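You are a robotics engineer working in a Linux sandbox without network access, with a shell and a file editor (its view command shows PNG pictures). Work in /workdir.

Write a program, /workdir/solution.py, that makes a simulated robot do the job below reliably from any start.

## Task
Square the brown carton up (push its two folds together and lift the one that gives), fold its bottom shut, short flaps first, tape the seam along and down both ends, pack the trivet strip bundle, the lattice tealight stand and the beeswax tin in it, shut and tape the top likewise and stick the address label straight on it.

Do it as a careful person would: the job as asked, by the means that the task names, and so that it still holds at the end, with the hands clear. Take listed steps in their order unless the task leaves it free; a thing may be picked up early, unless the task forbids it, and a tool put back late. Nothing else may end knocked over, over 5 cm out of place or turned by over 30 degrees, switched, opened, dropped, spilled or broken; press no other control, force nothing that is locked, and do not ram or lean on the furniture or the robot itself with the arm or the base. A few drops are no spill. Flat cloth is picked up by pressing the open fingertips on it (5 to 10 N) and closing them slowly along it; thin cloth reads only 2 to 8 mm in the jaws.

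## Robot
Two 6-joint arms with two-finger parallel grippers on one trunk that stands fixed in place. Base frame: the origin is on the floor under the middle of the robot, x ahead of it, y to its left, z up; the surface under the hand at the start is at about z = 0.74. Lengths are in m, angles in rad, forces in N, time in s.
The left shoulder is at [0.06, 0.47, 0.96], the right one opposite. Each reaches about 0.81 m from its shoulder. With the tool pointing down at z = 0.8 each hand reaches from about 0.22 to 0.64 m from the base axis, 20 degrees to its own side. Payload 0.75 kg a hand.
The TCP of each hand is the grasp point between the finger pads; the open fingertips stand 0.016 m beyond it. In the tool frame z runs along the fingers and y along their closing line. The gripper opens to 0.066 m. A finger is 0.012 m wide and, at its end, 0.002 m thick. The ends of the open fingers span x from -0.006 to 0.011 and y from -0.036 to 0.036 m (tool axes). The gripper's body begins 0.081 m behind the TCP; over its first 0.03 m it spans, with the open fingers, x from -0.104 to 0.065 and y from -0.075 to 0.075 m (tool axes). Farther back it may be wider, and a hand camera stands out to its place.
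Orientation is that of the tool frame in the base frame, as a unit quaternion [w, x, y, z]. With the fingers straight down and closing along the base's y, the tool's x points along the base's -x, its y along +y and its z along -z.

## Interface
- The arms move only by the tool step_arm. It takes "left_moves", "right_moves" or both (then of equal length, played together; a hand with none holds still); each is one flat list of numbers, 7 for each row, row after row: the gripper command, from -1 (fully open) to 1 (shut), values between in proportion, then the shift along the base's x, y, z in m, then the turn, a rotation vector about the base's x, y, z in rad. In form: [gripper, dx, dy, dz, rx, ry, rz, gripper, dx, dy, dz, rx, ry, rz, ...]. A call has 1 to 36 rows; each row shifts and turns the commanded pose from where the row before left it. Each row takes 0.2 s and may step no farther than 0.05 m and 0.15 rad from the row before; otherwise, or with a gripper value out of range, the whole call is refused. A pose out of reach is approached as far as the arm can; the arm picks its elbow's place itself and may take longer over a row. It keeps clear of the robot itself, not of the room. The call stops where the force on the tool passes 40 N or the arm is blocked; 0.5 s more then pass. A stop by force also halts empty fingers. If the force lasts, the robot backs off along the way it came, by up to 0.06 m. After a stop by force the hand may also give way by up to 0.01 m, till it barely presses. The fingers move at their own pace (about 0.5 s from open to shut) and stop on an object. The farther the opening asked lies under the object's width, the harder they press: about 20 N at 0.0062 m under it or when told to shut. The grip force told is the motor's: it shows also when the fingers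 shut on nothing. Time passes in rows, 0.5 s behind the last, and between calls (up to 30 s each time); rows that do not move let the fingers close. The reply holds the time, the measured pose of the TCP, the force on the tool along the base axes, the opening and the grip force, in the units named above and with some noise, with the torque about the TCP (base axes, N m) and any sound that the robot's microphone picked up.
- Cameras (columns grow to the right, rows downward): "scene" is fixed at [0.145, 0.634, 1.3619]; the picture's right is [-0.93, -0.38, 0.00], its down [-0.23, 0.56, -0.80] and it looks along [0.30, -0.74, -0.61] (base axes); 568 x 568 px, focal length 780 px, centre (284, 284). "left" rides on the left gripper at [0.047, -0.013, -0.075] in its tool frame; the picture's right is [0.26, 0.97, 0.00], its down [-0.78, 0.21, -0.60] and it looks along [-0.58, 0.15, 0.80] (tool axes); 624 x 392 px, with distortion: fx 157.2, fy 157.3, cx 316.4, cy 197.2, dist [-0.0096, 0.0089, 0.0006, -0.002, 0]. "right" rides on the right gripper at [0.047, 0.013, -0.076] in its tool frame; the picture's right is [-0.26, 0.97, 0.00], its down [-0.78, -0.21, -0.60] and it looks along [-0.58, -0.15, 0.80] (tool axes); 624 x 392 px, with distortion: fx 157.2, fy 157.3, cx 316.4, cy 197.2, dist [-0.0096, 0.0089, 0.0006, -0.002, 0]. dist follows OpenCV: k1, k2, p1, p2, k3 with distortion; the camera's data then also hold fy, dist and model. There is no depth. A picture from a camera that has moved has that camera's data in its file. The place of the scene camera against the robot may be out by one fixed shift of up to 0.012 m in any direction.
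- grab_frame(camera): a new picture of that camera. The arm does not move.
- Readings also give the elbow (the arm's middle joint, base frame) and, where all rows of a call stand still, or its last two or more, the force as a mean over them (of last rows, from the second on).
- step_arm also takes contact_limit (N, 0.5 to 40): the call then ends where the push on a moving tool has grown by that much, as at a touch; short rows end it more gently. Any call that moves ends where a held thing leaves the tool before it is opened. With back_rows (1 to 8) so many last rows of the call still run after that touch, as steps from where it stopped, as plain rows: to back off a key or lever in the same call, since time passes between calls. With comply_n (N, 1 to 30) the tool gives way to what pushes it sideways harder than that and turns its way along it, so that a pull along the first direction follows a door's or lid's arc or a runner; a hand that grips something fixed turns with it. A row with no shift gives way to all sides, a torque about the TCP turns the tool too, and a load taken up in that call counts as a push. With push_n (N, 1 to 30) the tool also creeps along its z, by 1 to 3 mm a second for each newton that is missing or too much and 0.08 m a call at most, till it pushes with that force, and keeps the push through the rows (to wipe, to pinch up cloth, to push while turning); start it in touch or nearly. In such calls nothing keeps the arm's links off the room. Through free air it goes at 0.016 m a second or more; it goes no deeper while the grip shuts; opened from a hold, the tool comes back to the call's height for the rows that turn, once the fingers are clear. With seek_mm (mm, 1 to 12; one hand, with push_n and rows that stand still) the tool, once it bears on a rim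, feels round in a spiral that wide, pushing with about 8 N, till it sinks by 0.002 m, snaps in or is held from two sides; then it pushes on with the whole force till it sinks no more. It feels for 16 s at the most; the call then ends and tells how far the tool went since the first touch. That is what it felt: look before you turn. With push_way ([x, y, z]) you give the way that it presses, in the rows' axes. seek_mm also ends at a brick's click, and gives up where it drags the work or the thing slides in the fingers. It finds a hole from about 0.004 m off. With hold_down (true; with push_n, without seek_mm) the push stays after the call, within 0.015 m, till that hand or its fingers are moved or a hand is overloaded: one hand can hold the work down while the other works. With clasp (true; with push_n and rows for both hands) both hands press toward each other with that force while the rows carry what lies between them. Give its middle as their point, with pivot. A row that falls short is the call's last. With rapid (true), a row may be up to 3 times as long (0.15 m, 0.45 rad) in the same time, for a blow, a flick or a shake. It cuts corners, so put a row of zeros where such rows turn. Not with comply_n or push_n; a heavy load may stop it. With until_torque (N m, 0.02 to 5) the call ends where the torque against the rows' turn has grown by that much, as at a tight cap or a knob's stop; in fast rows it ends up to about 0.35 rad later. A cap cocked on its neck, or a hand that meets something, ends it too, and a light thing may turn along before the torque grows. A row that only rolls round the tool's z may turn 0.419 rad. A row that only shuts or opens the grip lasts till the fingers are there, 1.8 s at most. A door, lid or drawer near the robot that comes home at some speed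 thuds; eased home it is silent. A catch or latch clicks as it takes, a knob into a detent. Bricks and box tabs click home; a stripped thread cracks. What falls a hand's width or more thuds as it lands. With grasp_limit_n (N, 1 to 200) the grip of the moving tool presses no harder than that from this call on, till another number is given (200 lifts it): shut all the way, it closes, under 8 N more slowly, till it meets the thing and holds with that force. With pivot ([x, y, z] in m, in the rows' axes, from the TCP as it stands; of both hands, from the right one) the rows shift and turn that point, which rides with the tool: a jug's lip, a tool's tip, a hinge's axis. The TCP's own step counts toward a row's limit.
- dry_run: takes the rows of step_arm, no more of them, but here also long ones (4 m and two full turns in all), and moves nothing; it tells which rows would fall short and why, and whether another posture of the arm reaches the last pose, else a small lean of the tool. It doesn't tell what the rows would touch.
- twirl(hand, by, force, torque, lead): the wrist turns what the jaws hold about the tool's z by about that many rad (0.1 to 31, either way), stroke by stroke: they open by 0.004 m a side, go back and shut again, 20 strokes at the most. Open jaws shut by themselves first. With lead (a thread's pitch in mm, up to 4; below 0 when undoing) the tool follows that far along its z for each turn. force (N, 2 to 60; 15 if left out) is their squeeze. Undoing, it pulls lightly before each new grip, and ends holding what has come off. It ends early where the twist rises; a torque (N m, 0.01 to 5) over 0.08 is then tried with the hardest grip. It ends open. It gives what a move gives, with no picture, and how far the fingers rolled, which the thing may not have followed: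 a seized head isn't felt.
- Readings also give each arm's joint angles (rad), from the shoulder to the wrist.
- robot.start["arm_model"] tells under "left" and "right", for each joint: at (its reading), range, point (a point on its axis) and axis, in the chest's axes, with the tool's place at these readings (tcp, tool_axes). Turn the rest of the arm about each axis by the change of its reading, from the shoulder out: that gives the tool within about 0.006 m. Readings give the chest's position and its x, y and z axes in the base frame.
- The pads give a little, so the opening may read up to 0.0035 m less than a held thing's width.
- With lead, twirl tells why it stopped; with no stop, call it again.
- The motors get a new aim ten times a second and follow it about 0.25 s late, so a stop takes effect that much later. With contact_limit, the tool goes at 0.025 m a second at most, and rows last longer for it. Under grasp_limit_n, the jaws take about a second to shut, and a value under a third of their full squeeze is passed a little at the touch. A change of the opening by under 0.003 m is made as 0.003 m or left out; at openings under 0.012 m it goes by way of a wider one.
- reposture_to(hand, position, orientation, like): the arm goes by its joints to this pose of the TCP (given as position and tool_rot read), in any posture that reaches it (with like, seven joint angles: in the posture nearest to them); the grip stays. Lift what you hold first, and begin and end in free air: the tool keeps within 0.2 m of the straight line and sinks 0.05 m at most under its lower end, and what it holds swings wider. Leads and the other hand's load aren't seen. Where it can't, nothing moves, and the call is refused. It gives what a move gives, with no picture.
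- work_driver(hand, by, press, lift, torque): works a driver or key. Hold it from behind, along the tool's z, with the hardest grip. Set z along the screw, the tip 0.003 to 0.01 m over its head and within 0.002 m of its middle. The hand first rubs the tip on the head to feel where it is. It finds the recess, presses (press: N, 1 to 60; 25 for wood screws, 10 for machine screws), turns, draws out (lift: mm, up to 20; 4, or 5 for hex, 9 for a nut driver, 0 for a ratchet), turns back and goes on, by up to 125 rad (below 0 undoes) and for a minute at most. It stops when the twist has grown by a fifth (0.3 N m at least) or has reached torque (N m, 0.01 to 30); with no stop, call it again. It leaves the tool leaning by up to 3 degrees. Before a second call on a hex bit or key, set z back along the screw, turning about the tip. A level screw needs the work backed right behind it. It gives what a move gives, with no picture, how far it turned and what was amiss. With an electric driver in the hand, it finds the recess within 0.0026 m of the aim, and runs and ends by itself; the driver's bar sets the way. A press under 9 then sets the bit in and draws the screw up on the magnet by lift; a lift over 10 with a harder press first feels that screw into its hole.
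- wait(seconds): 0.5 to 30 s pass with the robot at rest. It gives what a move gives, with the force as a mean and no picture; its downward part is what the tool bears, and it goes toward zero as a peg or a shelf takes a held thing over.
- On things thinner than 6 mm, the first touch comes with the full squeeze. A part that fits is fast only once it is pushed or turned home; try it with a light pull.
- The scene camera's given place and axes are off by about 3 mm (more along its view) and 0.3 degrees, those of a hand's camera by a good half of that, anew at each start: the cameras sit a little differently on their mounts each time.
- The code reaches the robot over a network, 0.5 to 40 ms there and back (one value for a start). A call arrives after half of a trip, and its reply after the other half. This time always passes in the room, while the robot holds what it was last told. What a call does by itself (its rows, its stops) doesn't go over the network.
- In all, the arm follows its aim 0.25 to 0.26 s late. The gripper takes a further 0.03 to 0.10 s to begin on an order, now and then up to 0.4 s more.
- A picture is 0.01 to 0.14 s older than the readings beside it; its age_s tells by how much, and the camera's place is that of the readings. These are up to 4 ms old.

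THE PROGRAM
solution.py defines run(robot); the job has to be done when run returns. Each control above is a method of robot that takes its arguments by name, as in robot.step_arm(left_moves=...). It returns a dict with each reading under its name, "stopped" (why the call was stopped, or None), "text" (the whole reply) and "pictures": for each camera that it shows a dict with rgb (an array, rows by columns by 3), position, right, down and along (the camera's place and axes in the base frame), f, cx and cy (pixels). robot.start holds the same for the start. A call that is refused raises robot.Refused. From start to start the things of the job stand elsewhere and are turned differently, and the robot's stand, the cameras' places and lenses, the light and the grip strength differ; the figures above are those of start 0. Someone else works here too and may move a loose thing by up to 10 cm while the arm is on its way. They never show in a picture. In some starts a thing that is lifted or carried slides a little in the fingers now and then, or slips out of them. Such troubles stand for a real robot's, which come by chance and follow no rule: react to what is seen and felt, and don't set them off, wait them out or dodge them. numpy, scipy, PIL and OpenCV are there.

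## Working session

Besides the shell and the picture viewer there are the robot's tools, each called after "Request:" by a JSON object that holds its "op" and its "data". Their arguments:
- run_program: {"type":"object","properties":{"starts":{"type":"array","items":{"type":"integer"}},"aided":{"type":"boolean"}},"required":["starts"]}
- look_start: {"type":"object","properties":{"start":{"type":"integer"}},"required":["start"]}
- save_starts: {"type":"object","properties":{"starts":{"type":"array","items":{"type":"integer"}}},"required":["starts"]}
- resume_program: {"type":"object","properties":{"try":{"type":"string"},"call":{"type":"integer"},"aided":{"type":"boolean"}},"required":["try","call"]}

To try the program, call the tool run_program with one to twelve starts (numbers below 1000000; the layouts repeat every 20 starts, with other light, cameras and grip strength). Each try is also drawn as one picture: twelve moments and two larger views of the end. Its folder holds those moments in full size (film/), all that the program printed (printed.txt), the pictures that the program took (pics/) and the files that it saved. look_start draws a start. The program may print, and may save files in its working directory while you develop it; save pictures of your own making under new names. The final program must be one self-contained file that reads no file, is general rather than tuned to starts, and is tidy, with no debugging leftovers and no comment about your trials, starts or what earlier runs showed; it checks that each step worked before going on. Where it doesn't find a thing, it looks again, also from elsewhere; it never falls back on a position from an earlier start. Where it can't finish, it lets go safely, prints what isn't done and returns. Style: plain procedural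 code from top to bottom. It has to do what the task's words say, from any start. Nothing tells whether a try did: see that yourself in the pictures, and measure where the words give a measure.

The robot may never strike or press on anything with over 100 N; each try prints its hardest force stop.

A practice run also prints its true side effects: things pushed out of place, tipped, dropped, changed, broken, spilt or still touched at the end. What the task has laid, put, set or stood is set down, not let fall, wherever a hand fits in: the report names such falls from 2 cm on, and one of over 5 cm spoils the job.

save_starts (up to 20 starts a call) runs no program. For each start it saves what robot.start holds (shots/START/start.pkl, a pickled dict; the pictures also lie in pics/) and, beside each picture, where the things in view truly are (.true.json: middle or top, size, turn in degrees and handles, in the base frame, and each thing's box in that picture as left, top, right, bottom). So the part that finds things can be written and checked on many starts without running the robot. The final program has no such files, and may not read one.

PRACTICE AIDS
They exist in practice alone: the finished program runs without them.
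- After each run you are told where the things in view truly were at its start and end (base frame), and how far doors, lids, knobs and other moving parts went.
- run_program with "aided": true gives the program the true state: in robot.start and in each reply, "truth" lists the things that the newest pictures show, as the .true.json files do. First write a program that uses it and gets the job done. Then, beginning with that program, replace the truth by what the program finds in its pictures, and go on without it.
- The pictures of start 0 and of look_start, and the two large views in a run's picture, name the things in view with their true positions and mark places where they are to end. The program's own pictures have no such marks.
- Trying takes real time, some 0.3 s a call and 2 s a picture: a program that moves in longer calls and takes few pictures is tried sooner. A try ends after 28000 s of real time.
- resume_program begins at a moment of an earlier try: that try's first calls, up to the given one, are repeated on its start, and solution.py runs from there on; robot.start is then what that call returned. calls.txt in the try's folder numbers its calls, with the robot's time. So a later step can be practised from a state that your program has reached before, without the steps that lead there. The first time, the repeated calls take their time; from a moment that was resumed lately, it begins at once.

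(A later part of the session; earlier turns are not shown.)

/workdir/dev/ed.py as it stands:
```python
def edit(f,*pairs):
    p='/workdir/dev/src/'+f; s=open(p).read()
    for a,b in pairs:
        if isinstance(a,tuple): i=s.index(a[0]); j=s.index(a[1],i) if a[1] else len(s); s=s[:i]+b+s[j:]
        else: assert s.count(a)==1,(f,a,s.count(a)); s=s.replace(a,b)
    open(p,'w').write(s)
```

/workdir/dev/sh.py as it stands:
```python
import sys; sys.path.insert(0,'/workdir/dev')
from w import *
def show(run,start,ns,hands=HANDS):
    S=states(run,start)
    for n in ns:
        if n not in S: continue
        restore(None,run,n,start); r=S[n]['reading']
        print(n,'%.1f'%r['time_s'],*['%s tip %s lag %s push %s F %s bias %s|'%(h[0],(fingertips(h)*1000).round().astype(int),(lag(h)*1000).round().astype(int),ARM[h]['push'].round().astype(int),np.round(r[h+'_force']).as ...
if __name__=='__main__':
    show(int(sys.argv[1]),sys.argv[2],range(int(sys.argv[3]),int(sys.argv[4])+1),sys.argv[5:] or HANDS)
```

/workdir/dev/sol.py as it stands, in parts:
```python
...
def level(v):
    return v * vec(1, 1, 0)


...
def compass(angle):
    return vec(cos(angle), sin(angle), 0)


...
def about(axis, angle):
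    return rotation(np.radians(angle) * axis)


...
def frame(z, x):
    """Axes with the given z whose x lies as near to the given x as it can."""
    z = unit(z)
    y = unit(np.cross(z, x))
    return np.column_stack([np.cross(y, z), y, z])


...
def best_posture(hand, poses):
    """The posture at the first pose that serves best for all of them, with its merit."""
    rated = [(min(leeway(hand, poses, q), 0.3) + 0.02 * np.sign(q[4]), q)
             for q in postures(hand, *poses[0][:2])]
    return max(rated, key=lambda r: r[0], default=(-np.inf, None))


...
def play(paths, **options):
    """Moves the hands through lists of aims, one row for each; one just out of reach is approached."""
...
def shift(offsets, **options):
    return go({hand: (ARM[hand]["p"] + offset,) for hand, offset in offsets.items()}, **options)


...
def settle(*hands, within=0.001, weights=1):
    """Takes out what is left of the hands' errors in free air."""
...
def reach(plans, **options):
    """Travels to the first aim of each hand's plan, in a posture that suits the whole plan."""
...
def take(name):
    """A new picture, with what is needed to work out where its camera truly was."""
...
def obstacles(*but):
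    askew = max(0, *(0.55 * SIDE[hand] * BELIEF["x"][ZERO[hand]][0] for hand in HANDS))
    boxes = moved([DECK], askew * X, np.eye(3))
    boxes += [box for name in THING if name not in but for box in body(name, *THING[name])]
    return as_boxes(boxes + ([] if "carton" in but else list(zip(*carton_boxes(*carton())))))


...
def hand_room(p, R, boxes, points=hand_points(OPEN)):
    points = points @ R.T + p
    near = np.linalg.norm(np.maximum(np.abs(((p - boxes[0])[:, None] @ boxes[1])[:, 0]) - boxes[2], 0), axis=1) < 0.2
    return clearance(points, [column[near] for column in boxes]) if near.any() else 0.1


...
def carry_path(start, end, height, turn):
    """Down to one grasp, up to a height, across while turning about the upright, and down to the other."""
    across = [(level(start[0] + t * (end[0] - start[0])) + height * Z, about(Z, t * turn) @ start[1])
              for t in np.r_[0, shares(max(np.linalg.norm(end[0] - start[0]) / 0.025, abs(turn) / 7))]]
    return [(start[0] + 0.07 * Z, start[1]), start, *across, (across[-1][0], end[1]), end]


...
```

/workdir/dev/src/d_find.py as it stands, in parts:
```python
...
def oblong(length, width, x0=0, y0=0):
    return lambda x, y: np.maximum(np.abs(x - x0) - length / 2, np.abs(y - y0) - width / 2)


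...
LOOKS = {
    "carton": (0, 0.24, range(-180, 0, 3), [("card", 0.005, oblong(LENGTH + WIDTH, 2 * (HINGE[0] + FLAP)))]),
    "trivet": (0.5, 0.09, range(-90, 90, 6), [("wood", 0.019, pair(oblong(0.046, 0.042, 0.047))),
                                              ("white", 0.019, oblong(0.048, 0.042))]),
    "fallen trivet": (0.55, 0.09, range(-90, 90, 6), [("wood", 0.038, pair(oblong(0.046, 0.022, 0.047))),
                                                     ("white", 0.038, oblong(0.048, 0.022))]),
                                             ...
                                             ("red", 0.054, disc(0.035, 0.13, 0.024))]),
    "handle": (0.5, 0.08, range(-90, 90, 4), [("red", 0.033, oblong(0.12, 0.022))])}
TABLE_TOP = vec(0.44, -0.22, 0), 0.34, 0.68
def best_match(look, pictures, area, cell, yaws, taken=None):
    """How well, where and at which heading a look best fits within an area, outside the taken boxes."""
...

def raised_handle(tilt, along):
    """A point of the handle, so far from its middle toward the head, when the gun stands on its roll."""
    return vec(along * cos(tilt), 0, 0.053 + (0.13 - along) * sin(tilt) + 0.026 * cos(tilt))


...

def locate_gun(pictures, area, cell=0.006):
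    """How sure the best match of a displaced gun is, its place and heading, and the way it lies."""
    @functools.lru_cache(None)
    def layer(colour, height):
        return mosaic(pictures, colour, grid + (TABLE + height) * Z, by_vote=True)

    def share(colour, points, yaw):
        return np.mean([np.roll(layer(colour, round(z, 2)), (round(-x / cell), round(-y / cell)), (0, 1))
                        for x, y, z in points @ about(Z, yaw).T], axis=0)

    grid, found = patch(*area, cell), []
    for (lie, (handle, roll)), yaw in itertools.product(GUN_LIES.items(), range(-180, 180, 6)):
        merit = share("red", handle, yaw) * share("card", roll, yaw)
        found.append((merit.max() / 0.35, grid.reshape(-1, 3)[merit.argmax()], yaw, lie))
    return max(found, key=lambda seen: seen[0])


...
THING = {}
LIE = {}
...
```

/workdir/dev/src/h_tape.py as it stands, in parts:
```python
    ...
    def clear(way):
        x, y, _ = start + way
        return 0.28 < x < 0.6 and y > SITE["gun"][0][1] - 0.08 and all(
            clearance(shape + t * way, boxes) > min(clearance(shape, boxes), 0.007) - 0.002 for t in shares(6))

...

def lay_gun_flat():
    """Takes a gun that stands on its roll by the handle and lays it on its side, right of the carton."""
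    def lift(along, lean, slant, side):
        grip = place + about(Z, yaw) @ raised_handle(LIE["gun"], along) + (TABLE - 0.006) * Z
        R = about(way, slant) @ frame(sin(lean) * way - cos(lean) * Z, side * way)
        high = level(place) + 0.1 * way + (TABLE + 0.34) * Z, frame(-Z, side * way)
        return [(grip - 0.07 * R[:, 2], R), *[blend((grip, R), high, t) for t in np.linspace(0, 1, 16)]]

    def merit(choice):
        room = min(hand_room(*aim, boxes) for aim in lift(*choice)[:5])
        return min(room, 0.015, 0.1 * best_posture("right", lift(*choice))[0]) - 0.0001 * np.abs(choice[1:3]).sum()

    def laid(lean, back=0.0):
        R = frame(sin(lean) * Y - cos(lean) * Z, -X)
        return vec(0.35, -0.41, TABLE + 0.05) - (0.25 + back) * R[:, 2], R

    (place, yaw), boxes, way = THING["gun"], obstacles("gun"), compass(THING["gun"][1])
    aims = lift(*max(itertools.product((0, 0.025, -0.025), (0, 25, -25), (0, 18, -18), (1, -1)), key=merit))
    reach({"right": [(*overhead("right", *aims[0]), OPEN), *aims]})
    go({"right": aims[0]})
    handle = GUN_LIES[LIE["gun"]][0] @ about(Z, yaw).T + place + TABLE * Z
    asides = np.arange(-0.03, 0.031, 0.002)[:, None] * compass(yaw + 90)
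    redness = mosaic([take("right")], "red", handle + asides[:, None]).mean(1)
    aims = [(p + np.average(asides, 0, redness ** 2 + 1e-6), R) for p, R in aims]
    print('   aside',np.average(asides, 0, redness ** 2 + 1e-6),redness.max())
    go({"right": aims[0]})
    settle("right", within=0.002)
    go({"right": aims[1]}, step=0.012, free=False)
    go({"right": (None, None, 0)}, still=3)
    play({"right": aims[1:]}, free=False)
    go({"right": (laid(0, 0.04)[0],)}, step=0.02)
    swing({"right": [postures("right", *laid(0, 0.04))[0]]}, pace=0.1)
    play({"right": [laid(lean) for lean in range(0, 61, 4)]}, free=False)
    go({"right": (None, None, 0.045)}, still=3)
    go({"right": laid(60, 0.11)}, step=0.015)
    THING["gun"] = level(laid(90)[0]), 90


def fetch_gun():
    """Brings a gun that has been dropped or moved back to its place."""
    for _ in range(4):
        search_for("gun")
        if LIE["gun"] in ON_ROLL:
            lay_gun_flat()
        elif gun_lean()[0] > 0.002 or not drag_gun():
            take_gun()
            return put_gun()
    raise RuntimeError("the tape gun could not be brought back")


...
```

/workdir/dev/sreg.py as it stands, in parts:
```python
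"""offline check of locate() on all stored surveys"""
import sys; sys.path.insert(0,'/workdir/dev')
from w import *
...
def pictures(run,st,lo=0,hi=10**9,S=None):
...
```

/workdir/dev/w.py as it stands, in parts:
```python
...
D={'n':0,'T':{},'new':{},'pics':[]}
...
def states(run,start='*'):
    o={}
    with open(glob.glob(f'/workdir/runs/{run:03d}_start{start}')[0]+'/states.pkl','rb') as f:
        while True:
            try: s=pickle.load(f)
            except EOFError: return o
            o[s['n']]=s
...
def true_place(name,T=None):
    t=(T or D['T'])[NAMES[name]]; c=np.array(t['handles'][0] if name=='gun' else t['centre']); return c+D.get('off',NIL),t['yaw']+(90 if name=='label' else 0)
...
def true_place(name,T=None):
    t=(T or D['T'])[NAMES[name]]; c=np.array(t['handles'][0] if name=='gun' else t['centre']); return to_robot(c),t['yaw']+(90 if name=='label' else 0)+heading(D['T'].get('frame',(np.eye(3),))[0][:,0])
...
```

```bash
cd /workdir; cat > /tmp/e1.py <<'EOF'
import sys; sys.path.insert(0,'/workdir/dev')
from ed import edit
edit('d_find.py',
(('def raised_handle','def locate_gun'),'''# Points in the gun's red handle and in its brown roll for each way that it can lie: on either side,
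# placed by its handle, or standing on its roll, by which it is then placed, with the handle at some tilt.
HANDLE = np.linspace(-0.05 * X, 0.05 * X, 5)
ON_ROLL = (-5, 12, 30, 49)
GUN_LIES = {lie: (HANDLE + 0.03 * Z,
                  [vec(0.13, 0.026 * side, 0.03) + 0.04 * compass(a * side) for a in range(30, 151, 30)])
            for lie, side in (("gun", 1), ("fallen gun", -1))}
GUN_LIES.update({tilt: ((HANDLE + vec(-0.13, 0, 0.026)) @ about(Y, -tilt) + 0.053 * Z,
                        [0.04 * about(Y, a) @ X + 0.053 * Z for a in range(0, 360, 60)]) for tilt in ON_ROLL})


'''),
('''    "handle": (0.5''','''    "roll": (0.4, 0.07, [0], [("card", 0.095, oblong(0.08, 0.048, 0, 0.0025))]),
    "handle": (0.5'''))
edit('h_tape.py',
(('def lay_gun_flat','def fetch_gun'),'''def lay_gun_flat():
    """Takes a gun that stands on its roll by the top of the roll and tips it onto its side near its place."""
    def tipped(lean, side, back=0.0):
        R = frame(sin(lean) * Y - cos(lean) * Z, side * X)
        return edge + 0.025 * (cos(lean) * Y + sin(lean) * Z) - (0.105 + back) * R[:, 2], R

    def plan(side, turn):
        grip = place + (TABLE + 0.103) * Z, frame(-Z, side * compass(yaw))
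        return carry_path(grip, tipped(0, side), 1.07, turn), [tipped(lean, side) for lean in range(4, 69, 4)]

    (place, yaw), edge = THING["gun"], vec(0.44, SITE["gun"][0][1] + 0.12, TABLE)
    side, turn = max(itertools.product((-1, 1), (-yaw % 360, -yaw % -360)),
                     key=lambda choice: best_posture("right", sum(plan(*choice), []))[0] - abs(choice[1]) / 2000)
    path, tipping = plan(side, turn)
    reach({"right": [(path[0][0] + 0.05 * Z - 0.02 * path[0][1][:, 0], path[0][1], OPEN), *path, *tipping]})
    merit, place, _ = best_match("roll", [take("right")], (place, 0.035, 0.035), 0.002, [yaw])
    path, tipping = plan(side, turn)
    print('   roll',merit,place,hand_room(*path[1], obstacles("gun")))
    if merit < LOOKS["roll"][0] or hand_room(*path[1], obstacles("gun")) < -0.003:
        raise RuntimeError("the tape gun stands where it cannot be gripped")
    go({"right": (path[1][0] + 0.035 * Z,)})
    settle("right", within=0.002)
    go({"right": path[1]}, step=0.005, free=False)
    go({"right": (None, None, 0)}, still=3)
    go({"right": path[2]}, step=0.015, free=False)
    play({"right": path[3:-1]})
    go({"right": path[-1]}, step=0.015, free=False)
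    play({"right": tipping}, free=False)
    go({"right": (None, None, OPEN)}, still=3)
    go({"right": tipped(68, side, 0.07)}, step=0.01)
    shift({"right": 0.1 * Z})
    THING["gun"] = level(edge) - vec(0.11, 0.1, 0), 0


'''))
EOF
python3 /tmp/e1.py; dev/build; cat > /tmp/t10.py <<'EOF'
import sys; sys.path.insert(0,'/workdir/dev')
from sreg import *
def st(r,n):
    global S
    S=states(r,52); s=S[n]; BELIEF.update(s['BELIEF']); THING.clear(); THING.update(s['THING']); D['T']=s['T']; SITE.update(s['SITE']); ARM.update(s['ARM'])
class Stop(Exception): pass
def stop(plans,**k):
    a=plans['right']; print('     grip',a[2][0].round(3),a[2][1][:,0].round(2),'room',round(1000*hand_room(*a[2][:2],obstacles('gun'))),best_posture('right',a)[0],len(a), 'true',D['T']['red tape gun']['centre']); raise Stop
sol.reach=stop
for r,lo,hi in ((101,456,490),(102,240,260),(102,325,345),(103,240,260)):
    st(r,hi); P=pictures(r,52,lo,hi,S); c,yaw=true_place('gun'); print(r,len(P),c.round(3),round(yaw))
    A=(vec(0.42, SITE["gun"][0][1] + 0.22, 0), 0.32, 0.42); s,p,y,l=locate_gun(P[:6],A); print(s,p,y,l)
    THING['gun']=p,y; LIE['gun']=l
    try: sol.lay_gun_flat()
    except Stop: pass
for yaw in range(-180,180,40):
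  for p in (vec(.3,-.3,0),vec(.5,-.5,0)):
    THING['gun']=p,yaw; print(yaw,end='')
    try: sol.lay_gun_flat()
    except Stop: pass
EOF
python3 /tmp/t10.py
```

```text
101 12 [ 0.279 -0.313  0.908] -42
2.2839420721217016 [ 0.342 -0.352  0.   ] -42 49
     grip [ 0.342 -0.352  0.843] [-0.74  0.67  0.  ] room 39 0.32 29 true [0.316, -0.347, 0.827]
102 6 [ 0.206 -0.239  0.84 ] -39
1.4171435763377538 [ 0.306 -0.31   0.   ] -42 12
     grip [ 0.306 -0.31   0.843] [-0.74  0.67  0.  ] room 2 0.32 30 true [0.276, -0.297, 0.809]
102 7 [ 0.207 -0.237  0.84 ] -40
1.6847562812841823 [ 0.318 -0.298  0.   ] -36 -5
     grip [ 0.318 -0.298  0.843] [-0.81  0.59  0.  ] room -1 0.32 30 true [0.277, -0.296, 0.809]
103 6 [ 0.212 -0.206  0.837] -64
2.1347878792941777 [ 0.276 -0.316  0.   ] -60 -5
     grip [ 0.276 -0.316  0.843] [-0.5   0.87  0.  ] room 9 0.32 32 true [0.253, -0.288, 0.808]
-180     grip [ 0.3   -0.3    0.843] [ 1.  0. -0.] room -2 0.32 49 true [0.253, -0.288, 0.808]
-180     grip [ 0.5   -0.5    0.843] [ 1.  0. -0.] room 100 -0.10351619533179336 49 true [0.253, -0.288, 0.808]
-140     grip [ 0.3   -0.3    0.843] [ 0.77  0.64 -0.  ] room -1 -0.0897578901881322 43 true [0.253, -0.288, 0.808]
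-140     grip [ 0.5   -0.5    0.843] [ 0.77  0.64 -0.  ] room 100 0.32 43 true [0.253, -0.288, 0.808]
-100     grip [ 0.3   -0.3    0.843] [ 0.17  0.98 -0.  ] room 8 0.32 38 true [0.253, -0.288, 0.808]
-100     grip [ 0.5   -0.5    0.843] [ 0.17  0.98 -0.  ] room 94 0.32 38 true [0.253, -0.288, 0.808]
-60     grip [ 0.3   -0.3    0.843] [-0.5   0.87  0.  ] room -1 0.32 32 true [0.253, -0.288, 0.808]
-60     grip [ 0.5   -0.5    0.843] [-0.5   0.87  0.  ] room 90 0.32 32 true [0.253, -0.288, 0.808]
-20     grip [ 0.3   -0.3    0.843] [-0.94  0.34  0.  ] room -1 0.32 30 true [0.253, -0.288, 0.808]
-20     grip [ 0.5   -0.5    0.843] [-0.94  0.34  0.  ] room 91 0.32 28 true [0.253, -0.288, 0.808]
20     grip [ 0.3   -0.3    0.843] [-0.94 -0.34  0.  ] room -1 0.32 30 true [0.253, -0.288, 0.808]
20     grip [ 0.5   -0.5    0.843] [-0.94 -0.34  0.  ] room 67 0.32 28 true [0.253, -0.288, 0.808]
60     grip [ 0.3   -0.3    0.843] [-0.5  -0.87  0.  ] room 4 0.32 32 true [0.253, -0.288, 0.808]
60     grip [ 0.5   -0.5    0.843] [-0.5  -0.87  0.  ] room 66 0.32 32 true [0.253, -0.288, 0.808]
100     grip [ 0.3   -0.3    0.843] [ 0.17 -0.98  0.  ] room 16 0.32 38 true [0.253, -0.288, 0.808]
100     grip [ 0.5   -0.5    0.843] [ 0.17 -0.98  0.  ] room 99 0.32 38 true [0.253, -0.288, 0.808]
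140     grip [ 0.3   -0.3    0.843] [ 0.77 -0.64  0.  ] room -1 0.32 43 true [0.253, -0.288, 0.808]
140     grip [ 0.5   -0.5    0.843] [ 0.77 -0.64  0.  ] room 92 0.32 43 true [0.253, -0.288, 0.808]
```

```bash
cd /workdir; cat > /tmp/e1.py <<'EOF'
import sys; sys.path.insert(0,'/workdir/dev')
from ed import edit
edit('h_tape.py',
('''    if merit < LOOKS["roll"][0] or hand_room(*path[1], obstacles("gun")) < -0.003:
        raise RuntimeError("the tape gun stands where it cannot be gripped")
''','''    if merit < LOOKS["roll"][0]:
        raise RuntimeError("the tape gun's roll is not where it seemed to be")
'''))
EOF
python3 /tmp/e1.py; dev/build
```

```text
(no output)
```

Request:
{"op": "resume_program", "data": {"try": "098_start52", "call": 180, "aided": true}}

```text
start 52: the program ran to its end; ended at 2102 s after 793 calls; force stops 0; side effects: none; picture: runs/104_start52/film.png
truly, at the start (base frame, m): trivet strip bundle middle [0.266, 0.237, 0.749], turned 9.0 degrees; brown carton inside top [0.321, -0.133, 0.813], turned -100.0 degrees; lattice tealight stand middle [0.446, 0.078, 0.76], turned -22.0 degrees; beeswax tin middle [0.318, 0.063, 0.75], turned 94.0 degrees; address label middle [0.44, 0.2, 0.815], turned -90.0 degrees; brown carton back wall middle [0.341, -0.279, 0.751], turned to 178.0 degrees (shut 90.0, open 0.0); brown carton left wall middle [0.37, -0.106, 0.748], turned to 2.0 degrees (shut 90.0, open 0.0); brown carton front top flap middle [0.45, -0.156, 0.742], turned to 0.0 degrees (shut 90.0, open 0.0); brown carton back top flap middle [0.426, -0.294, 0.751], turned to 0.0 degrees (shut 90.0, open 0.0); brown carton left top flap middle [0.452, -0.12, 0.748], turned to 0.0 degrees (shut 90.0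, open 0.0); brown carton front bottom flap middle [0.279, -0.126, 0.742], turned to 0.0 degrees (shut 90.0, open 0.0); brown carton back bottom flap middle [0.256, -0.264, 0.751], turned to 0.0 degrees (shut 90.0, open 0.0); brown carton left bottom flap middle [0.289, -0.092, 0.748], turned to 0.0 degrees (shut 90.0, open 0.0); leaflet middle [0.654, -0.17, 0.873], turned -90.0 degrees; label feeder middle [0.466, 0.2, 0.777], turned -90.0 degrees; red tape gun middle [0.369, -0.506, 0.769], turned 10.0 degrees
truly, at the end (base frame, m): brown carton middle [0.397, -0.149, 0.861], turned 95.0 degrees; trivet strip bundle middle [0.266, 0.237, 0.749], turned 9.0 degrees; brown carton inside top [0.325, -0.155, 0.906], turned 95.0 degrees; lattice tealight stand middle [0.446, 0.078, 0.76], turned -22.0 degrees; beeswax tin middle [0.276, 0.132, 0.75], turned 58.0 degrees; address label middle [0.44, 0.2, 0.815], turned -90.0 degrees; red tape gun middle [0.46, -0.486, 0.769], turned -15.0 degrees; brown carton left wall middle [0.334, -0.26, 0.861], turned to 88.7 degrees (shut 90.0, open 0.0); brown carton left top flap middle [0.334, -0.26, 0.779], turned to -0.1 degrees (shut 90.0, open 0.0); brown carton left bottom flap middle [0.331, -0.224, 0.908], turned to 90.0 degrees (shut 90.0, open 0.0); brown carton front bottom flap middle [0.361, -0.152, 0.912], turned to 90.3 degrees (shut 90.0, open 0.0); brown carton back bottom flap middle [0.289, -0.155, 0.912], turned to 90.3 degrees (shut 90.0, open 0.0); brown carton back wall middle [0.253, -0.158, 0.861], turned to 91.3 degrees (shut 90.0, open 0.0); brown carton front top flap middle [0.396, -0.149, 0.775], turned to 1.3 degrees (shut 90.0, open 0.0); label feeder middle [0.466, 0.2, 0.777], turned -90.0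 degrees; brown carton back top flap middle [0.254, -0.158, 0.775], turned to 0.4 degrees (shut 90.0, open 0.0)
truly, parts that move: brown carton back wall turns from 90 (shut) to 0 (open) degrees: 178 at the start, 91.3 to 178 on the way, 91.3 at the end; brown carton left wall turns from 90 (shut) to 0 (open) degrees: 2 at the start, 2 to 88.7 on the way, 88.7 at the end; brown carton front top flap turns from 90 (shut) to 0 (open) degrees: 0 at the start, 0 to 2.1 on the way, 1.3 at the end; brown carton back top flap turns from 90 (shut) to 0 (open) degrees: 0 at the start, -0.6 to 0.8 on the way, 0.4 at the end; brown carton left top flap turns from 90 (shut) to 0 (open) degrees: 0 at the start, -0.1 to 0 on the way, -0.1 at the end; brown carton front bottom flap turns from 90 (shut) to 0 (open) degrees: 0 at the start, 0 to 90.4 on the way, 90.3 at the end; brown carton back bottom flap turns from 90 (shut) to 0 (open) degrees: 0 at the start, 0 to 90.3 on the way, 90.3 at the end; brown carton left bottom flap turns from 90 (shut) to 0 (open) degrees: 0 at the start, 0 to 90.1 on the way, 90 at the end
```

```bash
cd /workdir; dev/g 104 52
```

```text
DROP 140 tape_half row 3 of 7 call 225 at [0.33 -0.46 1.07]
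 gun [0.522 -0.243 0.761] -121.0 'tilt' 176 'mid' [0.459 -0.314 0.767]
 found gun [0.522 -0.232 0 ] -120 fallen gun truly [0.528 -0.237 0.761] -114 175
MARK drag_gun -> True call 265 t 566.4
 found gun [0.408 -0.382 0 ] -120 fallen gun truly [0.406 -0.382 0.761] -112 176
MARK turn_carton call 302 t 642.7
MARK recover call 302 t 642.7
DROP 22 take_gun row 3 of 8 call 318 at [0.34 -0.53 1.04]
 gun [0.247 -0.491 0.761] 14.0 'tilt' 176 'mid' [0.341 -0.486 0.767]
 found gun [0.234 -0.478 0 ] 6 fallen gun truly [0.236 -0.471 0.761] 11 176
MARK drag_gun -> True call 358 t 755.1
 found gun [0.348 -0.532 0 ] 12 fallen gun truly [0.343 -0.526 0.761] 12 176
MARK recover call 381 t 809.2
DROP 98 tape_down row 1 of 6 call 410 at [0.34 -0.51 1.05]
 gun [0.272 -0.561 0.769] 81.0 'tilt' 0 'mid' [0.269 -0.466 0.769]
 found gun [0.264 -0.55 0 ] 84 gun truly [0.271 -0.56 0.769] 81 0
MARK drag_gun -> True call 451 t 943.1
 found gun [0.33 -0.538 0 ] 78 gun truly [0.338 -0.55 0.769] 81 0
MARK recover call 474 t 991.7
DROP 30 tape_half row 2 of 7 call 493 at [0.34 -0.49 1.13]
 gun [0.309 -0.372 0.761] -16.0 'tilt' 176 'mid' [0.393 -0.414 0.767]
 found gun [0.3 -0.37 0 ] -18 fallen gun truly [0.308 -0.371 0.761] -16 176
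gun n=535 h [17 0 23] swing 7 twist -1 err [-65 4 -5]
Trying again as the tape gun is not in the hand as it should be.
 RETRY at call 535 ['recover' 2335 'fetch_gun' 1973 'take_gun' 1885 'measure_gun' 1835]
 STOP 540 None ["right hand out of reach approached as far as the arm can: row 20 row 20: the arm would meet the robot's body; short by 0.026 m and 0.
Trying again as a move was cut short no room.
 RETRY at call 540 ['recover' 2332 'let_go' 2318 'put_gun' 1896 'play' 323 'follow' 297 'send' 266]
 STOP 545 None ["right hand out of reach approached as far as the arm can: row 20 row 20: the arm would meet the robot's body; short by 0.023 m and 0.
Trying again as a move was cut short no room.
 RETRY at call 545 ['recover' 2332 'let_go' 2318 'put_gun' 1896 'play' 323 'follow' 297 'send' 266]
MARK recover call 564 t 1182.2
Trying again as the tape gun has been moved.
 RETRY at call 575 ['tape_half' 2069 'take_gun' 1877]
 gun [0.345 -0.341 0.761] -21.0 'tilt' 176 'mid' [0.426 -0.39 0.767]
 found gun [0.342 -0.316 0 ] -24 fallen gun truly [0.349 -0.32 0.761] -25 176
MARK drag_gun -> True call 607 t 1275.0
 found gun [0.348 -0.502 0 ] -30 fallen gun truly [0.358 -0.497 0.761] -27 176
MARK recover call 630 t 1326.8
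DROP 158 tape_along row 24 of 29 call 654 at [0.33 -0.28 1.18]
 gun [0.219 -0.341 0.837] -14.0 'tilt' 27 'mid' [0.307 -0.346 0.8]
 found gun [0.36 -0.358 0 ] -6 -5 truly [0.219 -0.34 0.837] -14 27
 roll 0.4307611389138479 [0.344 -0.326 0 ] 0.006457702908653131
MARK lay_gun_flat call 709 t 1493.5
 found gun [0.348 -0.382 0 ] -24 -5 truly [0.219 -0.34 0.837] -14 27
 roll 0.47800870445653104 [0.314 -0.362 0 ] 0.030697560955571718
MARK lay_gun_flat call 739 t 1562.0
 found gun [0.348 -0.37 0 ] -18 12 truly [0.223 -0.336 0.835] -13 27
 roll 0.45672993337960205 [0.314 -0.356 0 ] 0.024529118602761975
MARK lay_gun_flat call 778 t 1657.4
 found gun [0.348 -0.37 0 ] -18 12 truly [0.228 -0.337 0.834] -13 26
 roll 0.4517074458249082 [0.314 -0.354 0 ] 0.02306654257385181
MARK lay_gun_flat call 817 t 1753.6
Trying again as the tape gun could not be brought back.
 RETRY at call 817 ['recover' 2335 'fetch_gun' 1975]
 gun [0.234 -0.337 0.833] -13.0 'tilt' 26 'mid' [0.322 -0.341 0.798]
 found gun [0.36 -0.37 0 ] -18 -5 truly [0.233 -0.335 0.832] -13 26
 roll 0.4430226479846601 [0.326 -0.356 0 ] 0.02524535716462537
MARK lay_gun_flat call 871 t 1870.9
 found gun [0.372 -0.358 0 ] -12 -5 truly [0.235 -0.335 0.829] -14 24
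 roll 0.3986847426357583 [0.374 -0.366 0 ] 0.03527213914200281
Trying again as the tape gun's roll is not where it seemed to be.
 RETRY at call 900 ['recover' 2335 'fetch_gun' 1971 'lay_gun_flat' 1951]
 gun [0.237 -0.336 0.828] -14.0 'tilt' 24 'mid' [0.326 -0.34 0.796]
 found gun [0.378 -0.346 0 ] -6 -5 truly [0.235 -0.336 0.769] -15 0
 roll 0.49521219863848726 [0.366 -0.34 0 ] 0.015113142673727204
MARK lay_gun_flat call 937 t 2014.7
 found gun [0.24 -0.346 0 ] -12 gun truly [0.235 -0.336 0.769] -15 0
MARK drag_gun -> True call 962 t 2077.2
 found gun [0.378 -0.49 0 ] -12 gun truly [0.364 -0.478 0.769] -15 0
FAILED 158 the tape gun has been moved
```

```bash
cd /workdir; grep -n "gun n=\|MARK take_gun\|found gun" runs/104_start52/printed.txt | cut -c1-140 | head -60; sed -n '/^def dmg/,/^sol.measure_gun/p' dev/w.py; grep -n "gun n=" dev/w.py | cut -c1-400
```

```text
1:MARK take_gun call 197 t 431.1
7:   found gun [ 0.522 -0.232  0.   ] -120 fallen gun truly (array([ 0.528, -0.237,  0.761]), -114, 175)
10:   found gun [ 0.408 -0.382  0.   ] -120 fallen gun truly (array([ 0.406, -0.382,  0.761]), -112, 176)
11:MARK take_gun call 283 t 606.0
21:   found gun [ 0.234 -0.478  0.   ] 6 fallen gun truly (array([ 0.236, -0.471,  0.761]), 11, 176)
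24:   found gun [ 0.348 -0.532  0.   ] 12 fallen gun truly (array([ 0.343, -0.526,  0.761]), 12, 176)
25:MARK take_gun call 375 t 789.7
29:MARK take_gun call 399 t 834.3
35:   found gun [ 0.264 -0.55   0.   ] 84 gun truly (array([ 0.271, -0.56 ,  0.769]), 81, 0)
38:   found gun [ 0.33  -0.538  0.   ] 78 gun truly (array([ 0.338, -0.55 ,  0.769]), 81, 0)
39:MARK take_gun call 468 t 978.1
43:MARK take_gun call 491 t 1015.8
49:   found gun [ 0.3  -0.37  0.  ] -18 fallen gun truly (array([ 0.308, -0.371,  0.761]), -16, 176)
50:gun n=535 h [17.  0. 23.] swing 7 twist -1 err [-65.   4.  -5.]
65:   found gun [ 0.342 -0.316  0.   ] -24 fallen gun truly (array([ 0.349, -0.32 ,  0.761]), -25, 176)
68:   found gun [ 0.348 -0.502  0.   ] -30 fallen gun truly (array([ 0.358, -0.497,  0.761]), -27, 176)
69:MARK take_gun call 624 t 1309.6
73:MARK take_gun call 646 t 1350.6
79:   found gun [ 0.36  -0.358  0.   ] -6 -5 truly (array([ 0.219, -0.34 ,  0.837]), -14, 27)
83:   found gun [ 0.348 -0.382  0.   ] -24 -5 truly (array([ 0.219, -0.34 ,  0.837]), -14, 27)
87:   found gun [ 0.348 -0.37   0.   ] -18 12 truly (array([ 0.223, -0.336,  0.835]), -13, 27)
91:   found gun [ 0.348 -0.37   0.   ] -18 12 truly (array([ 0.228, -0.337,  0.834]), -13, 26)
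98:   found gun [ 0.36 -0.37  0.  ] -18 -5 truly (array([ 0.233, -0.335,  0.832]), -13, 26)
102:   found gun [ 0.372 -0.358  0.   ] -12 -5 truly (array([ 0.235, -0.335,  0.829]), -14, 24)
108:   found gun [ 0.378 -0.346  0.   ] -6 -5 truly (array([ 0.235, -0.336,  0.769]), -15, 0)
112:   found gun [ 0.24  -0.346  0.   ] -12 gun truly (array([ 0.235, -0.336,  0.769]), -15, 0)
115:   found gun [ 0.378 -0.49   0.   ] -12 gun truly (array([ 0.364, -0.478,  0.769]), -15, 0)
107:            if D.get('loud',1) or np.abs(e).max()>7: print('gun n=%d h %s swing %.0f twist %.0f err %s'%(D['n'],(h*1000).round(),a,tw,e.round()))
```

```bash
cd /workdir; python3 dev/sh.py 104 52 525 536 right | cut -c1-200; ls runs/104_start52/pics | awk -F_ '$1>=525 && $1<=540' | head -20; cat dev/mont.py | head -20
```

```text
525 1077.8 r tip [ 356 -329  965] lag [-1 -1 -1] push [0 0 0] F [6 0 2] bias [ 5 -4  1]|
526 1079.6 r tip [ 495 -370 1137] lag [-1  1 -3] push [0 0 0] F [-5  1 -3] bias [ 4 -4 -2]|
527 1088.8 r tip [ 294 -366  847] lag [2 2 1] push [0 0 0] F [1 0 2] bias [ 4 -4 -2]|
528 1088.8 r tip [ 294 -366  847] lag [2 2 1] push [0 0 0] F [1 0 2] bias [ 1 -3 -2]|
529 1090.1 r tip [ 293 -365  788] lag [1 0 2] push [0 0 0] F [2 1 2] bias [ 1 -3 -2]|
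530 1090.8 r tip [ 292 -366  784] lag [ 0  0 -2] push [0 0 0] F [-5 -2  1] bias [ 1 10 -1]|
531 1091.9 r tip [ 290 -365  744] lag [-2  0 -2] push [0 0 0] F [1 0 2] bias [ 1 10 -1]|
532 1093.2 r tip [ 290 -366  744] lag [-2  0 -2] push [0 0 0] F [ 0 -1  1] bias [1 6 0]|
533 1097.5 r tip [ 356 -385  974] lag [-5  0 -7] push [0 0 0] F [-6 -1 -8] bias [1 6 0]|
534 1099.6 r tip [ 358 -385 1042] lag [-2  1 -9] push [0 0 0] F [  0   0 -10] bias [1 6 0]|
535 1099.6 r tip [ 358 -385 1042] lag [-2  1 -9] push [0 0 0] F [  0   0 -10] bias [ 1 -2 -6]|
536 1107.0 r tip [ 336 -435 1190] lag [1 0 0] push [0 0 0] F [ -8   0 -13] bias [ 1 -2 -6]|
527_left.json
527_left.png
532_left.json
532_left.png
534_right.json
534_right.png
import sys
from PIL import Image, ImageDraw
import os
# usage: mont.py out cols scale files...
out,cols,sc=sys.argv[1],int(sys.argv[2]),float(sys.argv[3]); fs=sys.argv[4:]
ims=[Image.open(f).convert('RGB') for f in fs]
w=int(max(i.width for i in ims)*sc);h=int(max(i.height for i in ims)*sc)
W=Image.new('RGB',(w*min(cols,len(ims)),h*((len(ims)+cols-1)//cols)))
for k,(i,f) in enumerate(zip(ims,fs)):
    i=i.resize((int(i.width*sc),int(i.height*sc)),Image.LANCZOS)
    ImageDraw.Draw(i).text((3,3),os.path.basename(f)[:-4],fill=(0,255,255))
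    W.paste(i,(w*(k%cols),h*(k//cols)))
W.save(out)
```

```bash
cd /workdir; sed -n 96,110p dev/w.py | cut -c1-260; cat > /tmp/t13.py <<'EOF'
import sys; sys.path.insert(0,'/workdir/dev')
from sreg import *
S=states(104,52)
for n in (197,283,375,399,468,491,535,624,646):
    for k in (n+1,n+2):
        if k in S and 'GUN' in S[k]: print(n,k,(S[k]['GUN'].get('state',np.zeros(6))*1000).round()); break
    else: print(n,list(S[n]))
EOF
python3 /tmp/t13.py
```

```text
    print(s,'e',[((pose(k)[0]-ARM[k]['p'])*1000).round() for k in HANDS]); return h,G
_measure=sol.measure_gun
def dmeasure(first=False):
    if D.get('dry'): return
    got=[]; tk=sol.take; sol.take=lambda c:(got.append(tk(c)),got[-1])[1]; before=GUN['state']
    try: _measure(first)
    finally:
        sol.take=tk; T=got[0]['truth']; snap()
        with open('guns.pkl','ab') as f: pickle.dump(dict(tag='m',n=D['n'],before=before,first=first,B={k:v.copy() for k,v in BELIEF.items()},pics=[slim(got[0])],T=T,frame=D['T'].get('frame')),f)
        if 'red tape gun' in T:
            h,G,a,tw=true_gun(T); q,Q=in_hand(GUN['state']); e=(q+Q@ROLLER-h-G@ROLLER)*1000
            if D.get('loud',1) or np.abs(e).max()>7: print('gun n=%d h %s swing %.0f twist %.0f err %s'%(D['n'],(h*1000).round(),a,tw,e.round()))
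sol.measure_gun=measure_gun=dmeasure
def marked(name):
    f=getattr(sol,name)
197 198 [ -10.   -0.   17.    3. -148.    6.]
283 284 [  6.   0.  17.  16. 149.   2.]
375 376 [ 12.   1.  15.  22. 131.   9.]
399 400 [-10.   0.  19.  10. -85.  11.]
468 469 [ -7.  -1.  14.  21. -95.   7.]
491 492 [ -10.    0.   16.   17. -110.   11.]
535 536 [ -6.   0.  16.   0. -50.   0.]
624 625 [ 14.   0.  11.  20. 123.   6.]
646 647 [ -9.   0.  20.   9. -75.  11.]
```

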